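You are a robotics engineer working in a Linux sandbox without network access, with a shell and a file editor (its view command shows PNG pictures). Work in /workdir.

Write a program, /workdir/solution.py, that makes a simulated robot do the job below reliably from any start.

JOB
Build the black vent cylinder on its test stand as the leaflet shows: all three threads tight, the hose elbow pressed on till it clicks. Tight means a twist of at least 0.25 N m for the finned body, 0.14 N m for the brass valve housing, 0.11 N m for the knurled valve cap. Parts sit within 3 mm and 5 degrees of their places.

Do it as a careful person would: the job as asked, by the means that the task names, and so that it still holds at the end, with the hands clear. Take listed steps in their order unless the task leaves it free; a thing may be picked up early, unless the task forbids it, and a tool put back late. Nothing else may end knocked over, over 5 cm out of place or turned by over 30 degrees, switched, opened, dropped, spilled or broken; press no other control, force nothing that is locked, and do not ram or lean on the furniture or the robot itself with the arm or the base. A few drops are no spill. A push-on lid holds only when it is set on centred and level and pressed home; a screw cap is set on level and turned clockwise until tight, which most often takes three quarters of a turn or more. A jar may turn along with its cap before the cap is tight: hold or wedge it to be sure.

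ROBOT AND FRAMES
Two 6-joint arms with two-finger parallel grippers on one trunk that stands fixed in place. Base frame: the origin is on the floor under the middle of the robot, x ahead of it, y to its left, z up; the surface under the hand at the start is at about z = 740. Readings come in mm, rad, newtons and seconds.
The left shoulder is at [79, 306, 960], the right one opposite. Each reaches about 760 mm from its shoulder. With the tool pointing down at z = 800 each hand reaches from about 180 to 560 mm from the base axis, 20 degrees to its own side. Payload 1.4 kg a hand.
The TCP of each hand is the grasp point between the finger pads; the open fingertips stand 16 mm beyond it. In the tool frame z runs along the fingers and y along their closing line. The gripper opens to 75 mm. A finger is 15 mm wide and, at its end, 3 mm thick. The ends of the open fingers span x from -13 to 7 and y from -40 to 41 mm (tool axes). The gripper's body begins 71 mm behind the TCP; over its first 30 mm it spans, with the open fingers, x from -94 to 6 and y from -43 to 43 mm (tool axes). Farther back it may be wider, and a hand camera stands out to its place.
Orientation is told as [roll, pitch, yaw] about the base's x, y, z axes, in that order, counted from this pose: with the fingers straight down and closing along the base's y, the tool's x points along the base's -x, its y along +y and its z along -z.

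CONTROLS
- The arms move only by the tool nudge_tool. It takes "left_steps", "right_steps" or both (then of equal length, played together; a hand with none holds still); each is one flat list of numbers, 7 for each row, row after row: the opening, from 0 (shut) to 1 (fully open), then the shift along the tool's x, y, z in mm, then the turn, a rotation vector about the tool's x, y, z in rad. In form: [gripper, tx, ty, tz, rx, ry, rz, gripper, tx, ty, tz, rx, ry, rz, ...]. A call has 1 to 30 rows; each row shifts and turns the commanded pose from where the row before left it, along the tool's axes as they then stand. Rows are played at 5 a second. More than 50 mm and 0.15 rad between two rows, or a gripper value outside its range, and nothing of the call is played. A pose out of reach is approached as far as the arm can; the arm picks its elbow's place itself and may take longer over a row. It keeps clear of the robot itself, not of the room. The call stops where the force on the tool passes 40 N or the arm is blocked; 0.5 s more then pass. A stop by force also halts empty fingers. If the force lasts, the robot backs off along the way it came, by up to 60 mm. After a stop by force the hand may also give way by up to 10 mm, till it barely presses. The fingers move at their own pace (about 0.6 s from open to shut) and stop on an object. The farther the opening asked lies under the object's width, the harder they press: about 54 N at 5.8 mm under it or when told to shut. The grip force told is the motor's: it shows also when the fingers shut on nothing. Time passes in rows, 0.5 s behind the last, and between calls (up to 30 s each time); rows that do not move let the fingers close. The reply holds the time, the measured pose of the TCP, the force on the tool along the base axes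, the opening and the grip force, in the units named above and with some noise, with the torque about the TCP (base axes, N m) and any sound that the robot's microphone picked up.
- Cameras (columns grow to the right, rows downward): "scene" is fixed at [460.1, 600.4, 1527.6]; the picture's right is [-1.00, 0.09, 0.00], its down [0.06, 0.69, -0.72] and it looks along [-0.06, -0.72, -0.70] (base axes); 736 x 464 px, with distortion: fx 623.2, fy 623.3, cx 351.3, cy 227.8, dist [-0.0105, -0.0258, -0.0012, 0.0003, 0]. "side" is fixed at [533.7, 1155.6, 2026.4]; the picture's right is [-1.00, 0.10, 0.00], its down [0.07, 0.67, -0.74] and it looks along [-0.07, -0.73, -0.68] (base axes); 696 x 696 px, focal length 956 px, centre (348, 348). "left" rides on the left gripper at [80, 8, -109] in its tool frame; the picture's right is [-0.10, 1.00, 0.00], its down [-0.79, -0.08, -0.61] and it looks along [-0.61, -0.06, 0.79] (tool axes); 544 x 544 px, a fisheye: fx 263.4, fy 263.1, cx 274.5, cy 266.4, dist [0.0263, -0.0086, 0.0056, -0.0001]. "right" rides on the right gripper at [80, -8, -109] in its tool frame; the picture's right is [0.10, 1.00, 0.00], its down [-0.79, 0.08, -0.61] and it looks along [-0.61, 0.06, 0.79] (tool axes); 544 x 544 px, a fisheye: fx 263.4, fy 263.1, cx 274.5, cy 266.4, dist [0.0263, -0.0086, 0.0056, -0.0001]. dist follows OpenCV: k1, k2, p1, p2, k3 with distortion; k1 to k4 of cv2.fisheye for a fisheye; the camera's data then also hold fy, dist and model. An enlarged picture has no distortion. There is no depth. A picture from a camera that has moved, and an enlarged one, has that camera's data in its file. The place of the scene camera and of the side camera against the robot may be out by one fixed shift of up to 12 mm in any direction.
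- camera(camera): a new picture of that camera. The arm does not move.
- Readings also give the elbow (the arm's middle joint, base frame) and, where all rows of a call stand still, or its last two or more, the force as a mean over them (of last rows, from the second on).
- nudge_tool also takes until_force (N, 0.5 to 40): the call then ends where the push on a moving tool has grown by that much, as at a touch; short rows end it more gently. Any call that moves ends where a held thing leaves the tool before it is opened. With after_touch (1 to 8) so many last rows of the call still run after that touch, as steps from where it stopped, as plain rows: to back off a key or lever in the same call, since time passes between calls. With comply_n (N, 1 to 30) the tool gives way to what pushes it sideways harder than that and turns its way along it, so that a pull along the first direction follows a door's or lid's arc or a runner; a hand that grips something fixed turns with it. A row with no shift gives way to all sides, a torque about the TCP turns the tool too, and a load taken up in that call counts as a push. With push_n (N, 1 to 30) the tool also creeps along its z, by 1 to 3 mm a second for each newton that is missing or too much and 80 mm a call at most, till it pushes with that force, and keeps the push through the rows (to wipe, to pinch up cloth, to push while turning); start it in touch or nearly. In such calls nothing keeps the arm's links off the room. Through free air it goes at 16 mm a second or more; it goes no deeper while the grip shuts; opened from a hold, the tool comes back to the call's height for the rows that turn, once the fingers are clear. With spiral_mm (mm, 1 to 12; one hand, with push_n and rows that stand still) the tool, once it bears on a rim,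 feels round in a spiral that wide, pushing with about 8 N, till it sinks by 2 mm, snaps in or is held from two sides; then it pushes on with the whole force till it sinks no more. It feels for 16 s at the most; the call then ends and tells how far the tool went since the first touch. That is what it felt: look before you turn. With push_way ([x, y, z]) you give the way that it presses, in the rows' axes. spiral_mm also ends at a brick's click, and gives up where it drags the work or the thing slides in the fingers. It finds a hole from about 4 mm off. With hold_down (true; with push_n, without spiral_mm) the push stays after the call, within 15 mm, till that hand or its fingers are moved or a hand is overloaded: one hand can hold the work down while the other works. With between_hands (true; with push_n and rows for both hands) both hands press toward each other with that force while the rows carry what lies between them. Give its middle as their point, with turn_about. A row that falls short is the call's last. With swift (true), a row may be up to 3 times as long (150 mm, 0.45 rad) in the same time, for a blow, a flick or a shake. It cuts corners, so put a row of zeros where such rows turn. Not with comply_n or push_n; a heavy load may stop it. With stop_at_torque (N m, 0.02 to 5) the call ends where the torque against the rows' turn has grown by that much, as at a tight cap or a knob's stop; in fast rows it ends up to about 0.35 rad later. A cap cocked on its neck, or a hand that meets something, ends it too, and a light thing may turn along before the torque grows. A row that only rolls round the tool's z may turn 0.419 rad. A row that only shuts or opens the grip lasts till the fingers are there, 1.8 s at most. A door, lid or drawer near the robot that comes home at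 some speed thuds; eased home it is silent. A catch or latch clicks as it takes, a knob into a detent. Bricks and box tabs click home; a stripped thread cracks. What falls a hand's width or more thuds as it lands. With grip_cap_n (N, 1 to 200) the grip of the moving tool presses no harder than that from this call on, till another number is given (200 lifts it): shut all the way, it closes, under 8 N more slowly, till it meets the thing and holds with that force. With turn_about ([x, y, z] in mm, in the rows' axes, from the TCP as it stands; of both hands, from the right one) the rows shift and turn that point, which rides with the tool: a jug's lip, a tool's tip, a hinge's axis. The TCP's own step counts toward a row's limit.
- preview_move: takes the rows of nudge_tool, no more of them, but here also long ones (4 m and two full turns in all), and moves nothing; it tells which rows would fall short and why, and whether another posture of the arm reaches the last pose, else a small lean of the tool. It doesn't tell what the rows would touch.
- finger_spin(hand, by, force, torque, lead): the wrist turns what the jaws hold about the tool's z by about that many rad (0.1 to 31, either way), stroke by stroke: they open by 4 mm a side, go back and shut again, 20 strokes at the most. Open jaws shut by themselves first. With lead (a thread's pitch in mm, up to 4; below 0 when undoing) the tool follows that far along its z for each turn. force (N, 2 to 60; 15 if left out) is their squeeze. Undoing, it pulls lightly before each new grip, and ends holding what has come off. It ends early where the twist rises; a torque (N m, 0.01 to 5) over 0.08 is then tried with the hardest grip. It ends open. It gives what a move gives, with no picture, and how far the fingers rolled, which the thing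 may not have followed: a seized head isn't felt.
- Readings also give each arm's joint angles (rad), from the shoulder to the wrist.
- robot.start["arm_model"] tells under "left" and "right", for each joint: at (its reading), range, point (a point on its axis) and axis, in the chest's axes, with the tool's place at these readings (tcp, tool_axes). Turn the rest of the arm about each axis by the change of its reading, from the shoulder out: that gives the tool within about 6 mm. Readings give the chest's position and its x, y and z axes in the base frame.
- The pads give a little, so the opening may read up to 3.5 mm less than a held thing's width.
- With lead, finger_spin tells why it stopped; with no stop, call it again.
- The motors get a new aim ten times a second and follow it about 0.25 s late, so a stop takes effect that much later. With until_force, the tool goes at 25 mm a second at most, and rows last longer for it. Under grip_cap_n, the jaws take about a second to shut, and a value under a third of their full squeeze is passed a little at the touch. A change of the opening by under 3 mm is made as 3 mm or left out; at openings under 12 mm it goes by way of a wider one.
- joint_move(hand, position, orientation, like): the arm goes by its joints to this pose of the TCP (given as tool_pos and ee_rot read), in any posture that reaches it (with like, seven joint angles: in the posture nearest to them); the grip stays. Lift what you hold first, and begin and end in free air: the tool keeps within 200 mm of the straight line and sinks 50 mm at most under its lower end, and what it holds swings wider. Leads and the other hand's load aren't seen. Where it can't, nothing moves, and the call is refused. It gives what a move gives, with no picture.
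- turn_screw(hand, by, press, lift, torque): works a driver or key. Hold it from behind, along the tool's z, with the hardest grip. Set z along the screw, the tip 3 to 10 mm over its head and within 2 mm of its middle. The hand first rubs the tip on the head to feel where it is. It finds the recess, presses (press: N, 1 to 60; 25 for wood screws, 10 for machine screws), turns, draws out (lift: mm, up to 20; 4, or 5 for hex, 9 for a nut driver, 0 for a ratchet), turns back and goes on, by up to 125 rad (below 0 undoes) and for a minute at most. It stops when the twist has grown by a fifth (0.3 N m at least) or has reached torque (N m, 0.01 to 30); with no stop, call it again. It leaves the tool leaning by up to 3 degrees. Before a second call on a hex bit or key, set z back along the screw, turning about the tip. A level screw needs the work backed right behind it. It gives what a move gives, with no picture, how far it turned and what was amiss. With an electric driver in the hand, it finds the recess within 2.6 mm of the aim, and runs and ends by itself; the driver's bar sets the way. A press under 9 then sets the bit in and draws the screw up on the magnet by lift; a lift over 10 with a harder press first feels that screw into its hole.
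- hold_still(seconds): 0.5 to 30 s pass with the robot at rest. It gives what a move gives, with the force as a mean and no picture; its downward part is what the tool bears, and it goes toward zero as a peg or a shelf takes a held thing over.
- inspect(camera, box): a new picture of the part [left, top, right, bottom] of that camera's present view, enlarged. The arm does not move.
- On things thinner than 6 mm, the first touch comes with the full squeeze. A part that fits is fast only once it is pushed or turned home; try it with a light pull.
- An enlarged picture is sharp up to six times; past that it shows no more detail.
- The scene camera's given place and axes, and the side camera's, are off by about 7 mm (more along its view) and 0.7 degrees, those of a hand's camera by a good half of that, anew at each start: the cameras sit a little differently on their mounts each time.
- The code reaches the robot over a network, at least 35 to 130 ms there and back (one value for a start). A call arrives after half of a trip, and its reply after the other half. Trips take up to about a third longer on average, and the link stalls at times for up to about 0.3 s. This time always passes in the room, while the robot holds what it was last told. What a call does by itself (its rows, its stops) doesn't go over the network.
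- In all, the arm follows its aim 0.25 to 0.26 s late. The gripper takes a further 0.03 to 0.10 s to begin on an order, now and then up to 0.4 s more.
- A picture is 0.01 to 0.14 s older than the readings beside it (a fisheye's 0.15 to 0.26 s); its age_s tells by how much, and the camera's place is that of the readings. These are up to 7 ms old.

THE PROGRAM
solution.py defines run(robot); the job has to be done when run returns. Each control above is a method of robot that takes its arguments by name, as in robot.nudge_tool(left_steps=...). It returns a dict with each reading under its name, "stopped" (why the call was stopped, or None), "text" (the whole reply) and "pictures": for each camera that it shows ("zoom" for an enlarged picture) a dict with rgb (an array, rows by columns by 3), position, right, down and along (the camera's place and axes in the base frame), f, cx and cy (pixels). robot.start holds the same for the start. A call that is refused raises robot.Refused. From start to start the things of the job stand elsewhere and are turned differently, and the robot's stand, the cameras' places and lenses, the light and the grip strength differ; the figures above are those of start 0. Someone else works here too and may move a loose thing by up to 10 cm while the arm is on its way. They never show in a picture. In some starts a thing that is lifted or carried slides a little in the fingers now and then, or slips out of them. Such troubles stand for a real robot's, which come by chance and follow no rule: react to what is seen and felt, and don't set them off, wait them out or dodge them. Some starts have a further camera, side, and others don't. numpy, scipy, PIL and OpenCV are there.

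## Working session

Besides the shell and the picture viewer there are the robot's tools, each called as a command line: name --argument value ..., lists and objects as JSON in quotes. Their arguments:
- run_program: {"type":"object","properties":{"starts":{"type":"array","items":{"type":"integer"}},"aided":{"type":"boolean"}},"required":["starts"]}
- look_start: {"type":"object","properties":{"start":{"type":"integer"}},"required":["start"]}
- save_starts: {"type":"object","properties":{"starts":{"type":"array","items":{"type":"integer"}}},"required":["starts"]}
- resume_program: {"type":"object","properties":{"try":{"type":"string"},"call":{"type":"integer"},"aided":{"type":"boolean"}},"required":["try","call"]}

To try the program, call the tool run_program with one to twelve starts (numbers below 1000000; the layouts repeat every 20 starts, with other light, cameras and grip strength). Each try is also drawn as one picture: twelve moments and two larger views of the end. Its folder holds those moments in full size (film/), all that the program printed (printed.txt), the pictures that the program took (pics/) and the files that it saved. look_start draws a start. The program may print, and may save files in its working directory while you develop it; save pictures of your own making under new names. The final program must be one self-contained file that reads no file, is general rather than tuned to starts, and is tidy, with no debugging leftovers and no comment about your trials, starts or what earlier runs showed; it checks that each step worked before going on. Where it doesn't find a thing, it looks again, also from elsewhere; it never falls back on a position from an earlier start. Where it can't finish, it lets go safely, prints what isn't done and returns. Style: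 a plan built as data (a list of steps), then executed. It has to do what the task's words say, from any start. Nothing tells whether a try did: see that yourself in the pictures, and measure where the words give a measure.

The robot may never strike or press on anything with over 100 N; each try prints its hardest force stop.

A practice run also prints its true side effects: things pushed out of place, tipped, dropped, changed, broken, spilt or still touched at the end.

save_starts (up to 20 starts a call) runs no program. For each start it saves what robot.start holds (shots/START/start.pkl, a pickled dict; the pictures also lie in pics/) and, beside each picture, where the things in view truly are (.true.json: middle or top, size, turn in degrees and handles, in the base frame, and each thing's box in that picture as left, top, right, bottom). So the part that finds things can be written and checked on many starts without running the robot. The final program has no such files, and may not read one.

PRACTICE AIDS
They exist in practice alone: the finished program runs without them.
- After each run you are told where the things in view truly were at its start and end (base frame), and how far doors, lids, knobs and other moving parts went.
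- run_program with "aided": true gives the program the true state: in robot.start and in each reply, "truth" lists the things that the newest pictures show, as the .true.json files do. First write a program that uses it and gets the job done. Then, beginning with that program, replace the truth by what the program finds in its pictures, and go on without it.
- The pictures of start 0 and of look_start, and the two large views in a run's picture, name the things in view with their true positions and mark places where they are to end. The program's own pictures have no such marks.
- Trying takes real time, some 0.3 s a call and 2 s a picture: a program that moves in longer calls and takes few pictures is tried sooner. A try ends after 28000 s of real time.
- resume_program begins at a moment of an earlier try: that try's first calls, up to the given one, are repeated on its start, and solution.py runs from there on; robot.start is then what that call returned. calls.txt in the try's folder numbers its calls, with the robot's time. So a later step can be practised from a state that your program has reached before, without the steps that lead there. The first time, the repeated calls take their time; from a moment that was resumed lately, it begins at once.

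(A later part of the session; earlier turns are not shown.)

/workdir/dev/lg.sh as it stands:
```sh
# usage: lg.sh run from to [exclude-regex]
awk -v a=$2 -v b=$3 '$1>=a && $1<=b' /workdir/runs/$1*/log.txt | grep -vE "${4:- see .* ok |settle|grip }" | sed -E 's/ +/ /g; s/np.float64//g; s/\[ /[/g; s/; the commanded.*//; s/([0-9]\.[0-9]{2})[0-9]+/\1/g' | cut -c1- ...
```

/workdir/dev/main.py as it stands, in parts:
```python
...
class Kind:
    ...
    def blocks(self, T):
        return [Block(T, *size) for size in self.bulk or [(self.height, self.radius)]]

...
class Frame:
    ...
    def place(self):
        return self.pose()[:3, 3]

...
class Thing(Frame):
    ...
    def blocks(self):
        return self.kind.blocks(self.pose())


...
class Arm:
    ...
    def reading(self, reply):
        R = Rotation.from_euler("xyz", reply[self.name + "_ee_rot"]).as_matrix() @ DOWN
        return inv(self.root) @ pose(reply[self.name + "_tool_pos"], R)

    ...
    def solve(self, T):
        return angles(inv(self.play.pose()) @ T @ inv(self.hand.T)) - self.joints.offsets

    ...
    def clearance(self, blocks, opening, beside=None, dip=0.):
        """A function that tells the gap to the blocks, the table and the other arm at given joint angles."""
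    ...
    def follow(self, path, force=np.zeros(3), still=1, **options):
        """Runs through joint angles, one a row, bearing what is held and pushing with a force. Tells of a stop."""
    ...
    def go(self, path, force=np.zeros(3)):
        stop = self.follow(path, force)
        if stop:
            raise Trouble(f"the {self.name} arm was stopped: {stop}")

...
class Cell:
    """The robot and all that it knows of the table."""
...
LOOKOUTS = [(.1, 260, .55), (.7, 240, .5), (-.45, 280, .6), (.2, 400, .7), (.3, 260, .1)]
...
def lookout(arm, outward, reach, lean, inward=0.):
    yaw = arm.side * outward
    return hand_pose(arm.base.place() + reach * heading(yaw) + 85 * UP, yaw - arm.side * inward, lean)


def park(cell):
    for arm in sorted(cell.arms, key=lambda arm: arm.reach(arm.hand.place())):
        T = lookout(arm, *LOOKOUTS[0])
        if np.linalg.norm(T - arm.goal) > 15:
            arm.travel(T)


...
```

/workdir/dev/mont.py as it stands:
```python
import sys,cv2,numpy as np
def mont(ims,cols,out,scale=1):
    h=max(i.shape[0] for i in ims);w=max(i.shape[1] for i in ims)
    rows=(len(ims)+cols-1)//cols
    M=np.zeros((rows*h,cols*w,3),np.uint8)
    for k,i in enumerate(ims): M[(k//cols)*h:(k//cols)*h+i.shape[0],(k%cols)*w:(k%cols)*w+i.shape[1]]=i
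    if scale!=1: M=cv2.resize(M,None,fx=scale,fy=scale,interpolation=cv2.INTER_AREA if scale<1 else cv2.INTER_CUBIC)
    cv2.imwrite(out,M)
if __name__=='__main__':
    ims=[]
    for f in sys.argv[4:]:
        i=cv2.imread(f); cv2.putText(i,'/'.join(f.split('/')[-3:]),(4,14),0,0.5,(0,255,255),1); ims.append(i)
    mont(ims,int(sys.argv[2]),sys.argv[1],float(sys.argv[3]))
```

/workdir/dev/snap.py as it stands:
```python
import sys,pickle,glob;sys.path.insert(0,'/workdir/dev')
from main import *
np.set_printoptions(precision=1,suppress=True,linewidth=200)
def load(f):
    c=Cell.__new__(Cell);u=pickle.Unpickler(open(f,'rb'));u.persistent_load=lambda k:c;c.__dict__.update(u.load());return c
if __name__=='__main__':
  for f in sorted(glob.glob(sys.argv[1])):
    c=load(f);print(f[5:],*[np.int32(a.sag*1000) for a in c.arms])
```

resume_program --try "030_start18" --call 600 --aided true

```text
start 18: the program ran to its end; ended at 538 s after 38 calls; force stops 0; side effects: none; picture: runs/032_start18/film.png
truly, at the start (base frame, mm): vent test stand middle [560.0, 209.0, 770.0], turned -95.0 degrees; vent sleeve middle [389.0, 134.0, 776.0], turned 127.0 degrees; sealing washer middle [540.0, 328.0, 764.0], turned 150.0 degrees; valve poppet middle [463.0, 35.0, 753.0], turned -34.0 degrees; valve spring middle [425.0, -100.0, 751.0], turned -10.0 degrees; finned body middle [331.0, 277.0, 801.0], turned -115.0 degrees; brass valve housing middle [695.0, -38.0, 759.0], turned 30.0 degrees; knurled valve cap middle [485.0, -228.0, 757.0], turned -27.0 degrees; hose elbow middle [646.0, -189.0, 751.0], turned -150.0 degrees; valve parts board middle [545.0, -105.0, 753.0], turned -90.0 degrees; washer rest middle [540.0, 328.0, 753.0], turned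 -120.0 degrees
truly, at the end (base frame, mm): vent test stand middle [506.0, 152.0, 770.0], turned -94.0 degrees; vent sleeve middle [506.0, 153.0, 796.0], turned 136.0 degrees; sealing washer middle [505.0, 153.0, 820.0], turned 129.0 degrees; valve poppet middle [463.0, 35.0, 753.0], turned -34.0 degrees; valve spring middle [425.0, -100.0, 751.0], turned -10.0 degrees; finned body middle [506.0, 153.0, 883.0], turned -115.0 degrees; brass valve housing middle [660.0, 55.0, 752.0], turned -4.0 degrees; knurled valve cap middle [485.0, -228.0, 757.0], turned -27.0 degrees; hose elbow middle [646.0, -189.0, 751.0], turned -150.0 degrees; valve parts board middle [545.0, -105.0, 753.0], turned -90.0 degrees; vent leaflet middle [844.0, 66.0, 873.0], turned -86.0 degrees; washer rest middle [540.0, 328.0, 753.0], turned -120.0 degrees; black coax plug middle [520.0, 597.0, 747.0], turned -90.0 degrees
start the brass housing in the body: the housing is no longer where it stood
Not done: start the brass housing in the body
cpu 2
```

```bash
cd /workdir; sh dev/lg.sh 032 600 680 | head -60
```

```text
 600 0 >> mount housing cpu 0
 601 513 TEXT left joints allow a turn about the tool's z of: [2.09, -2.09]
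 602 518 TEXT right joints allow a turn about the tool's z of: [2.09, -2.09]
 604 519 TEXT 3.55 times; it has an f, cx and cy of its own
 609 519 >> pick ('right', 'housing', 'lean 0.80 r 674')
 612 523 TEXT taken
 612 523 [336.9 -321.3 1044.8] [695.0, -38.0, 759.0]
 614 524 [370.5 -314.9 1047.5] [695.0, -38.0, 759.0]
 616 526 [423.9 -298.3 1048.3] [695.0, -38.0, 759.0]
 618 527 [490.4 -271.6 1038.5] [695.0, -38.0, 759.0]
 620 528 [553.9 -233.4 1015. ] [695.0, -38.0, 759.0]
 622 529 [606.6 -187.6 976.4] [695.0, -38.0, 759.0]
 624 531 [647.5 -139.7 927.6] [695.0, -38.0, 759.0]
 626 532 [671.5 -96.3 876.8] [695.0, -38.0, 759.0]
 628 533 [681. -65.6 835. ] [684.0, 30.0, 758.0]
 630 534 [684.9 -46. 818.8] [660.0, 55.0, 752.0]
 632 536 [687. -43. 819.5] [660.0, 55.0, 752.0]
 634 537 see housing right NO q=0.13 sh=1.00 d2=7 w2=2 [-1.3 2.2 1.5 0.2 0. 0.2] err [30.6 -95.5 6.9]
 635 537 see housing scene NO q=0.06 sh=1.00 d2=0 w2=0 [-0.7 0.1 0.1 0. -0.1 -0.2] err [30.6 -95.5 6.9]
 636 537 see housing side NO q=0.04 sh=1.00 d2=0 w2=0 [-0.2 -0.2 0.1 0. 0. -0.1] err [30.6 -95.5 6.9]
 637 537 see housing left NO q=0.16 sh=1.00 d2=1 w2=0 [1. -0.8 -0. -0.1 -0.1 0.2] err [30.6 -95.5 6.9]
 638 537 see housing right NO q=0.13 sh=1.00 d2=7 w2=2 [-1.5 2.2 1.3 0.3 0. 0. ] err [30.6 -95.5 6.9]
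 638 537 TROUBLE in pick the housing is no longer where it stood
 638 537 TROUBLE in mount the housing is no longer where it stood
```

```bash
cd /workdir; sh dev/lg.sh 030_start3 755 886 | awk 'NR<8 || NR>20' | cut -c1-130
```

```text
 755 673 < check_seat housing [-0.2 0.2 116.8] [-0.2 0.3]
 755 673 >> screw housing cpu 44
 757 682 < plan_strokes right [0.3 -0.7 1.7 -0.8]
 785 716 < turn 0.20 z 116.88 tw -0.01 Mz 0.04 -0.08 w 23.1 [-0.6 -0.6 0.2 -0.2 0.2 0.4]
 786 721 < turn 2.20 z 116.44 tw 0.00 Mz 0.06 -0.03 w 23.1 [-1.6 0.5 -0.2 0.3 0. 0.6]
 794 733 < turn 0.20 z 116.40 tw 0.00 Mz 0.06 -0.01 w 23.3 [-0.4 -0.6 -1.6 0.2 0.1 0.6]
 795 737 < turn 2.06 z 115.99 tw -0.03 Mz 0.02 0.01 w 23.3 [-1. 1.6 -2.1 0.5 0.2 0.7]
 850 828 < turn 0.30 z 113.72 tw 0.03 Mz 0.09 0.00 w 23.1 [-1.2 0.1 0.4 0.3 -0.2 0.8]
 851 830 < turn 0.30 z 113.66 tw 0.03 Mz 0.09 -0.08 w 23.1 [-1.4 1.3 0.6 0.3 -0.1 0.7]
 852 831 < turn 0.30 z 113.60 tw 0.01 Mz 0.07 -0.02 w 23.1 [-1.5 0.5 0.3 0.5 -0.3 1.1]
 853 832 < turn 0.30 z 113.54 tw 0.00 Mz 0.06 -0.02 w 23.1 [-1.4 1.1 0.4 0.6 -0.2 1. ]
 854 834 < turn 0.28 z 113.48 tw 0.01 Mz 0.07 0.03 w 23.1 [-1.2 0.6 0.3 0.7 -0.2 4.5]
 862 844 < turn 0.20 z 113.46 tw -0.01 Mz 0.05 -0.03 w 25.2 [1. 0.6 -0.5 0.4 -0.1 2.1]
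 863 846 < turn 0.30 z 113.40 tw 0.17 Mz 0.23 -0.06 w 25.2 [0. 1.7 -0.5 0.5 -0.4 2.8]
 864 847 < turn 0.07 z 113.38 tw 0.17 Mz 0.23 -0.14 w 25.2 [0.4 1. -0.3 0.4 -0.5 2.8]
 865 848 < turn 0.07 z 113.37 tw 0.24 Mz 0.30 -0.13 w 25.2 [0.4 0.8 -0.2 0.3 -0.4 3. ]
 866 850 < turn 0.07 z 113.35 tw 0.17 Mz 0.23 -0.10 w 25.2 [0.5 0.9 -0.3 0.3 -0.4 3.2]
 867 850 < turn 0.07 z 113.34 tw 0.32 Mz 0.38 -0.21 w 25.2 [0.3 1. -0.3 0.4 -0.4 3.7]
 868 852 < turn 0.07 z 113.33 tw 0.79 Mz 0.86 -0.60 w 25.2 [0.5 0.4 -0.4 0.2 -0.5 6.6]
 886 865 < check_seat housing [0.2 0.5 113.3] [-0.1 0.4]
 886 865 >> mount poppet cpu 47
```

```bash
cd /workdir; cat > solution.py <<'E'
import sys;sys.path.insert(0,'/workdir/dev')
from debug import *
def run(robot):
    np.set_printoptions(precision=3)
    cell=Cell(robot);arm=cell.arms[1];park(cell)
    print({k:v.get('range') for k,v in robot.start['arm_model']['right'].items() if isinstance(v,dict)} or robot.start['arm_model']['right'].get('range'))
    q0=np.array([0,.4,1.3,.9,0,0.])
    for j,v in ((5,2.3),(5,-2.3),(4,1.7),(4,-1.7),(3,1.7),(2,.27)):
        arm.command=arm.reading(S['r']);arm.go(list(np.linspace(arm.joints.q,q0,20)));arm.command=arm.reading(S['r']);arm.go([q0])
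        q=q0.copy();q[j]=v
        if j==2: q[1]=.9
        arm.follow(list(np.linspace(q0,q,22)));print(j,v,arm.joints.q,[l for l in S['r']['text'].splitlines() if ':' not in l[:22] and 'allow' not in l])
E
```

```text
(no output)
```

run_program --starts '[3]' --aided true

```text
start 3: the program ran to its end; ended at 71 s after 20 calls; force stops 0; side effects: none; picture: runs/033_start3/film.png
truly, at the start (base frame, mm): vent test stand middle [665.0, -109.0, 770.0], turned 71.0 degrees; vent sleeve middle [355.0, -213.0, 776.0], turned -13.0 degrees; sealing washer middle [463.0, 69.0, 764.0], turned -170.0 degrees; valve poppet middle [506.0, -532.0, 753.0], turned 172.0 degrees; valve spring middle [462.0, -237.0, 751.0], turned 73.0 degrees; finned body middle [624.0, 26.0, 801.0], turned -11.0 degrees; brass valve housing middle [475.0, -132.0, 759.0], turned -149.0 degrees; knurled valve cap middle [572.0, -240.0, 757.0], turned 12.0 degrees; hose elbow middle [665.0, -233.0, 751.0], turned -168.0 degrees; washer rest middle [463.0, 69.0, 753.0], turned -80.0 degrees; valve parts board middle [545.0, -405.0, 753.0], turned -90.0 degrees; black coax plug middle [519.0, 297.0, 747.0], turned -90.0 degrees
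truly, at the end (base frame, mm): vent test stand middle [665.0, -109.0, 770.0], turned 71.0 degrees; vent sleeve middle [355.0, -213.0, 776.0], turned -13.0 degrees; sealing washer middle [463.0, 69.0, 764.0], turned -170.0 degrees; valve poppet middle [506.0, -532.0, 753.0], turned 172.0 degrees; valve spring middle [462.0, -237.0, 751.0], turned 73.0 degrees; finned body middle [624.0, 26.0, 801.0], turned -11.0 degrees; brass valve housing middle [475.0, -132.0, 759.0], turned -149.0 degrees; knurled valve cap middle [572.0, -240.0, 757.0], turned 12.0 degrees; hose elbow middle [665.0, -233.0, 751.0], turned -168.0 degrees; black coax plug middle [519.0, 353.0, 747.0], turned -90.0 degrees; black coax plug middle [519.0, 297.0, 747.0], turned -90.0 degrees; vent leaflet middle [897.0, -220.0, 873.0], turned -92.0 degrees; white coax plug middle [519.0, 387.0, 747.0], turned -90.0 degrees; white coax plug middle [519.0, 443.0, 747.0], turned -90.0 degrees; valve parts board middle [545.0, -405.0, 753.0], turned -90.0 degrees; washer rest middle [463.0, 69.0, 753.0], turned -80.0 degrees
[[-2.58309, 3.01942], [-1.53589, 2.05949], [0.0, 0.0], [0.03491, 3.05433], [-1.53589, 1.53589], [0.03491, 3.10669], [-2.05949, 2.05949]]
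5 2.3 [-0.002  0.414  1.285  0.9   -0.008  2.053] ['right hand out of reach, approached as far as the arm can: row 21 (row 21: joint 6 at its end (1 is at the shoulder); short by 4.0 mm and 0.105 rad)']
5 -2.3 [ 0.006  0.395  1.3    0.902  0.005 -2.048] ['right hand out of reach, approached as far as the arm can: row 21 (row 21: joint 6 at its end (1 is at the shoulder); short by 4.0 mm and 0.105 rad)']
4 1.7 [-0.005  0.394  1.303  0.872  1.525 -0.033] ['right hand out of reach, approached as far as the arm can: row 21 (row 21: joint 5 at its end (1 is at the shoulder); short by 12.0 mm and 0.087 rad)']
4 -1.7 [ 0.001  0.406  1.282  0.9   -1.52   0.009] ['right hand out of reach, approached as far as the arm can: row 21 (row 21: joint 5 at its end (1 is at the shoulder); short by 16.0 mm and 0.087 rad)']
3 1.7 [0.002 0.393 1.318 1.525 0.004 0.006] ['right hand out of reach, approached as far as the arm can: row 19 (row 19: joint 4 at its end (1 is at the shoulder); short by 9.0 mm and 0.052 rad)']
2 0.27 [-0.002  0.862  0.344  0.855 -0.003  0.   ] []
```

```bash
cd /workdir; sh dev/lg.sh 030_start7 730 1100 ' see .* ok |settle|grip |press' | cut -c1-150; sh dev/lg.sh 030_start0 1130 1300 | cut -c1-150
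```

```text
 730 673 see housing scene NO q=0.00 sh=0.00 d2=0 w2=0 [0. 0. 0. 0. 0. 0.] err [3.9 -1.8 -0. ]
 731 673 see housing side NO q=0.00 sh=0.00 d2=0 w2=0 [0. 0. 0. 0. 0. 0.] err [3.9 -1.8 -0. ]
 732 673 see housing left NO q=0.00 sh=0.00 d2=0 w2=0 [0. 0. 0. 0. 0. 0.] err [3.9 -1.8 -0. ]
 733 673 < check_seat housing [-0.1 0.1 113.6] [0.1 -0.1]
 733 673 >> mount poppet cpu 44
 741 683 >> pick ('left', 'poppet', 'lean 0.40 r 557')
 762 705 < pick [6.2 0.1 27.4] lean 22.9 roll 0.2 w 3.9 meant [8. -0. 29.3]
 766 715 see housing scene NO q=0.00 sh=0.00 d2=0 w2=0 [0. 0. 0. 0. 0. 0.] err [4. -2. -0.2]
 767 715 see housing side NO q=0.00 sh=0.00 d2=0 w2=0 [0. 0. 0. 0. 0. 0.] err [4. -2. -0.2]
 768 715 see housing left NO q=0.00 sh=0.00 d2=0 w2=0 [0. 0. 0. 0. 0. 0.] err [4. -2. -0.2]
 769 715 see housing right NO q=0.00 sh=0.00 d2=0 w2=0 [0. 0. 0. 0. 0. 0.] err [4. -2. -0.2]
 777 715 < watch [3.7 -2.3 59.8] tilt [0.3 0. ] guide [0. -0.1] in hand [6. 0.1 27.6] lean 22.7 roll 0.4 w 3.9
 786 726 see housing scene NO q=0.00 sh=0.00 d2=0 w2=0 [0. 0. 0. 0. 0. 0.] err [3.3 -1.3 -0.2]
 787 726 see housing side NO q=0.00 sh=0.00 d2=0 w2=0 [0. 0. 0. 0. 0. 0.] err [3.3 -1.3 -0.2]
 793 726 < watch [0.2 -0.6 48.7] tilt [0.2 0.1] guide [-0. 0.] in hand [6. 0.1 27.5] lean 22.6 roll 0.5 w 3.9
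 803 729 < watch [0.2 0.7 41.5] tilt [0. 0.2] guide [-0. 0.] in hand [6.1 0. 27.5] lean 22.6 roll 0.6 w 3.9
 820 743 < watch [-0.3 -0.6 28.7] tilt [-0.1 -0.1] guide [-0.1 0.1] in hand [6. 0.1 27.5] lean 22.6 roll 0.6 w 3.9
 832 749 < check_seat poppet [-0.2 -0.2 23.6] [-0.2 -0.3]
 832 749 >> mount spring cpu 49
 839 757 >> pick ('right', 'spring', 'lean 0.65 r 518')
 856 778 < pick [10.3 -0.1 24.6] lean 37.4 roll -0.2 w 9.0 meant [12.1 0. 25.2]
 866 788 see spring left NO q=0.44 sh=0.45 d2=0 w2=0 [0.4 -0.1 0.6 -0.2 0.1 0.3] err [2.9 -1.3 0.2]
 867 788 see spring right NO q=0.43 sh=0.76 d2=5 w2=1 [0.5 -0.1 0.7 0.2 -0.1 -0.6] err [2.9 -1.3 0.2]
 867 788 < watch [3.2 1.4 50.6] tilt [-0.1 -0.2] guide [0. -0.3] in hand [10.5 -0.1 24.5] lean 37.5 roll -0.2 w 9.0
 881 795 see spring right NO q=0.43 sh=0.74 d2=7 w2=1 [0.8 0.2 -1. -0.2 0. 0.3] err [3.3 -1.1 -0.5]
 881 795 < watch [-0.3 0.6 35.9] tilt [-0. -0.1] guide [-0. -0.2] in hand [10.5 -0.1 24.7] lean 37.5 roll -0.2 w 9.0
 895 803 < watch [-0.9 0.5 30.1] tilt [-0.4 -0.2] guide [-0. -0.2] in hand [10.4 -0.1 24.7] lean 37.4 roll 0.1 w 9.0
 905 810 < watch [-1. -0.5 8. ] tilt [0.1 0.1] guide [-0. -0.2] in hand [10.5 -0. 24.8] lean 37.4 roll 0.2 w 9.0
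 913 816 < check_seat spring [-0. -0. 4.9] [0. 0.]
 913 816 >> mount cap cpu 52
 919 825 >> pick ('right', 'cap', 'lean 0.65 r 519')
 944 851 < pick [7.2 -0.1 21.2] lean 36.7 roll -0.1 w 25.1 meant [9.7 0. 22. ]
 955 861 < watch [-0.3 -2.9 82.5] tilt [-0.2 -0. ] guide [-0.2 -0. ] in hand [7.5 -0.1 20.9] lean 36.9 roll -0.1 w 25.1
 970 870 < watch [-0. 0.3 61.8] tilt [-0.1 0.1] guide [-0.1 -0. ] in hand [7.6 -0.1 21. ] lean 37.1 roll -0.1 w 25.1
 982 875 < watch [0.7 0.5 54.7] tilt [-0. 0.] guide [-0.1 -0. ] in hand [7.6 -0. 20.8] lean 37.0 roll -0.2 w 25.1
 991 879 < watch [-0.2 0.7 40.5] tilt [0.1 -0.1] guide [-0.1 -0. ] in hand [7.5 -0.1 20.9] lean 37.0 roll -0.2 w 25.1
1001 884 < watch [-0.1 0.1 35.9] tilt [0. 0.] guide [-0.2 -0.1] in hand [7.5 -0.1 20.8] lean 37.0 roll -0.2 w 25.1
1002 888 < turn (1.0,) [-0.9 0.8 34.9] tilt [0.1 -0.2] F [-3.3 -9.7 -3. ]
1014 893 < check_seat cap [-0. 0. 35.7] [0.1 0.1]
1014 893 >> screw cap cpu 58
1014 893 TROUBLE in screw the left arm has no free way
1130 1117 < turn 0.30 z 32.38 tw -0.01 Mz 0.04 -0.05 w 24.8 [-1.4 0.5 -0.5 0.5 0.4 0.9]
1131 1118 < turn 0.30 z 32.32 tw 0.00 Mz 0.05 0.11 w 24.8 [-1.5 0.8 -0.5 0.6 0.5 0.8]
1132 1119 < turn 0.30 z 32.26 tw 0.09 Mz 0.14 0.03 w 24.8 [-1.8 2. -0. 0.6 0.7 0.8]
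1133 1120 < turn 0.06 z 32.25 tw 0.02 Mz 0.07 0.01 w 24.8 [-1.3 1.2 -0.5 0.7 0.6 0.5]
1140 1131 < turn 0.20 z 32.24 tw 0.02 Mz 0.07 -0.13 w 24.8 [-0.1 0.7 -1.8 0.1 0.7 0.9]
1141 1132 < turn 0.30 z 32.18 tw 0.04 Mz 0.09 0.00 w 24.8 [0.1 0.7 -1.7 0.3 0.5 0.7]
1142 1134 < turn 0.30 z 32.12 tw 0.10 Mz 0.15 -0.03 w 24.8 [-0.5 1.4 -1.6 0.4 0.4 1.2]
1143 1135 < turn 0.30 z 32.06 tw 0.17 Mz 0.23 -0.08 w 24.8 [0.4 0.3 -1.7 0.2 0.6 1.6]
1144 1136 < turn 0.07 z 32.06 tw 0.14 Mz 0.20 -0.12 w 24.8 [-0.1 0.5 -1.6 0.3 0.6 2. ]
1145 1137 < turn 0.07 z 32.06 tw 0.20 Mz 0.26 -0.11 w 24.8 [0.4 -0. -1.5 0.4 0.6 2. ]
1146 1138 < turn 0.07 z 32.06 tw 0.42 Mz 0.48 -0.29 w 24.8 [-0.2 -0.1 -1.6 0.1 0.5 3.5]
1164 1151 < check_seat cap [0. -0. 32.] [-0.1 0. ]
1164 1151 >> mount elbow cpu 59
1169 1162 >> pick ('right', 'elbow', 'lean 0.40 r 327')
1189 1183 < pick [5.3 -0. 21.8] lean 23.1 roll 0.0 w 14.7 meant [4.9 0. 21.9]
1200 1193 < watch [4.3 -1.7 61. ] tilt [-0.9 -0.3] guide [-0.1 0.3] in hand [5.6 -0.1 21.5] lean 22.7 roll -0.1 w 14.7
1212 1199 < watch [0.7 -1. 43.9] tilt [-0.2 0.1] guide [-0.1 0.3] in hand [5.5 -0.1 21.5] lean 22.4 roll -0.2 w 14.7
1222 1203 < watch [0.4 -0.9 37.2] tilt [-0.2 0.1] guide [-0.1 0.2] in hand [5.6 -0.1 21.4] lean 22.4 roll -0.2 w 14.7
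1223 1206 < press ((2.5), 0.0) [0.4 1.2 34.8] tilt [-0.3 0.1] F [1.6 1.4 1.1]
1224 1207 < press ((2.5), 0) [0.6 0.6 33.1] tilt [-0.2 0.1] F [0.1 0.4 -0.1]
1225 1208 < press ((2.5), 0) [0.5 -0.4 32.4] tilt [-0.3 -0.2] F [5.4 5.2 4.8]
1226 1209 < press ((2.5), 1.0) [0.2 -0.4 31.9] tilt [-0.2 -0. ] F [0. 0.6 -0.2]
1227 1210 < press ((2.5), 2.0) [-0.5 -0.7 30.8] tilt [-0. 0.] F [0.4 0.9 1.7]
1228 1211 < press ((2.79), 1.0) [-0.4 -0.3 28. ] tilt [0.4 0.2] F [-1.6 -2. -1.6]
1237 1212 < watch [-0.4 -0.1 28.2] tilt [0.4 0.2] guide [-0.1 0.2] in hand [5.7 -0.1 21.3] lean 22.4 roll -0.2 w 14.7
1238 1215 < press ((2.5), 0.0) [-0.1 0.3 26.1] tilt [0.3 0.2] F [1.7 1.3 1.1]
1247 1216 < watch [-0.2 0.1 26.1] tilt [0.3 0.1] guide [-0.1 0.2] in hand [5.7 -0.1 21.3] lean 22.4 roll -0.3 w 14.7
1248 1219 < press (0.5, 6) [-0.9 0.2 24.6] tilt [0.1 0.1] F [1.5 1.4 6.5]
1249 1220 < press (0.5, 11) [-1.2 -0.1 23.7] tilt [0.3 0.2] F [-0.1 -0.1 9.8]
1250 1221 < press (0.5, 15) [-1.7 -0.5 23. ] tilt [0.4 0.3] F [1.6 1.4 15. ]
1251 1222 < press (0.5, 18) [-1.8 -1.3 22.4] tilt [0.4 0.3] F [1.1 1.8 18.7]
1252 1223 < press (0.5, 21) [-3.4 -1.9 20.8] tilt [0.7 0.4] F [1.1 0.7 20. ]
1253 1224 ! None ['heard: snap']
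1253 1224 < press (0.5, 24) [-3.6 -2.7 18.4] tilt [0.9 0.2] F [0.9 0.7 22.9]
1265 1230 < check_seat elbow [0. -0. 24.1] [-0.1 -0. ]
```

```bash
cd /workdir; cat > dev/t15.py <<'E'
from snap import *
np.set_printoptions(precision=2)
c=load(glob.glob('runs/030_start7/step11*')[0])
for a in c.arms:
    gap=a.clearance(c.blocks(),a.width);g=a.solve(lookout(a,*LOOKOUTS[0]));print(a.name,a.hand.place(),a.joints.q,g,np.round([gap(q) for q in np.linspace(a.joints.q,g,12)]))
    print('cam sd',np.sqrt(np.diag(c.kalman.P))[a.camera.states]*[1,1,1,57,57,57],a.camera.T[:3,3],a.joints.offsets,np.sqrt(np.diag(c.kalman.P))[a.joints.states]*1000)
E
python dev/t15.py;  python dev/mont.py tmp/a.png 8 0.65 $(ls runs/030_start7/s0*.jpg | awk -F/ '{n=substr($3,2,4)+0} (n>=796&&n<=803)||(n>=888&&n<=895)||(n>=984&&n<=991)') $(ls runs/030_start0/s12*.jpg | awk -F/ '{n=substr($3,2,4)+0} (n>=1215&&n<=1222)')
```

```text
left [ 230.49  196.93 1044.21] [-0.49 -0.73  2.17  1.02  0.05  0.03] [ 0.1  -0.37  1.89  1.13  0.01  0.01] [28. 29. 21. 15. 14. 18. 25. 29. 37. 46. 59. 73.]
cam sd [0.31 0.38 0.4  0.06 0.07 0.22] [  78.8     5.59 -101.78] [-0.01  0.02 -0.01 -0.06 -0.02 -0.01] [10.96  2.27  2.02  2.01  1.32  3.64]
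right [ 341.75  126.47 1049.94] [1.08 0.72 0.6  1.27 0.42 0.66] [-0.09 -0.37  1.89  1.07  0.03  0.04] [ 28.  47.  87. 128. 132. 135. 136. 137. 137. 136. 134. 130.]
cam sd [0.47 0.5  0.47 0.09 0.08 0.27] [  83.04   -6.93 -115.98] [-0.02  0.02 -0.    0.   -0.04 -0.05] [11.04  2.26  1.78  1.71  1.63  4.61]
```

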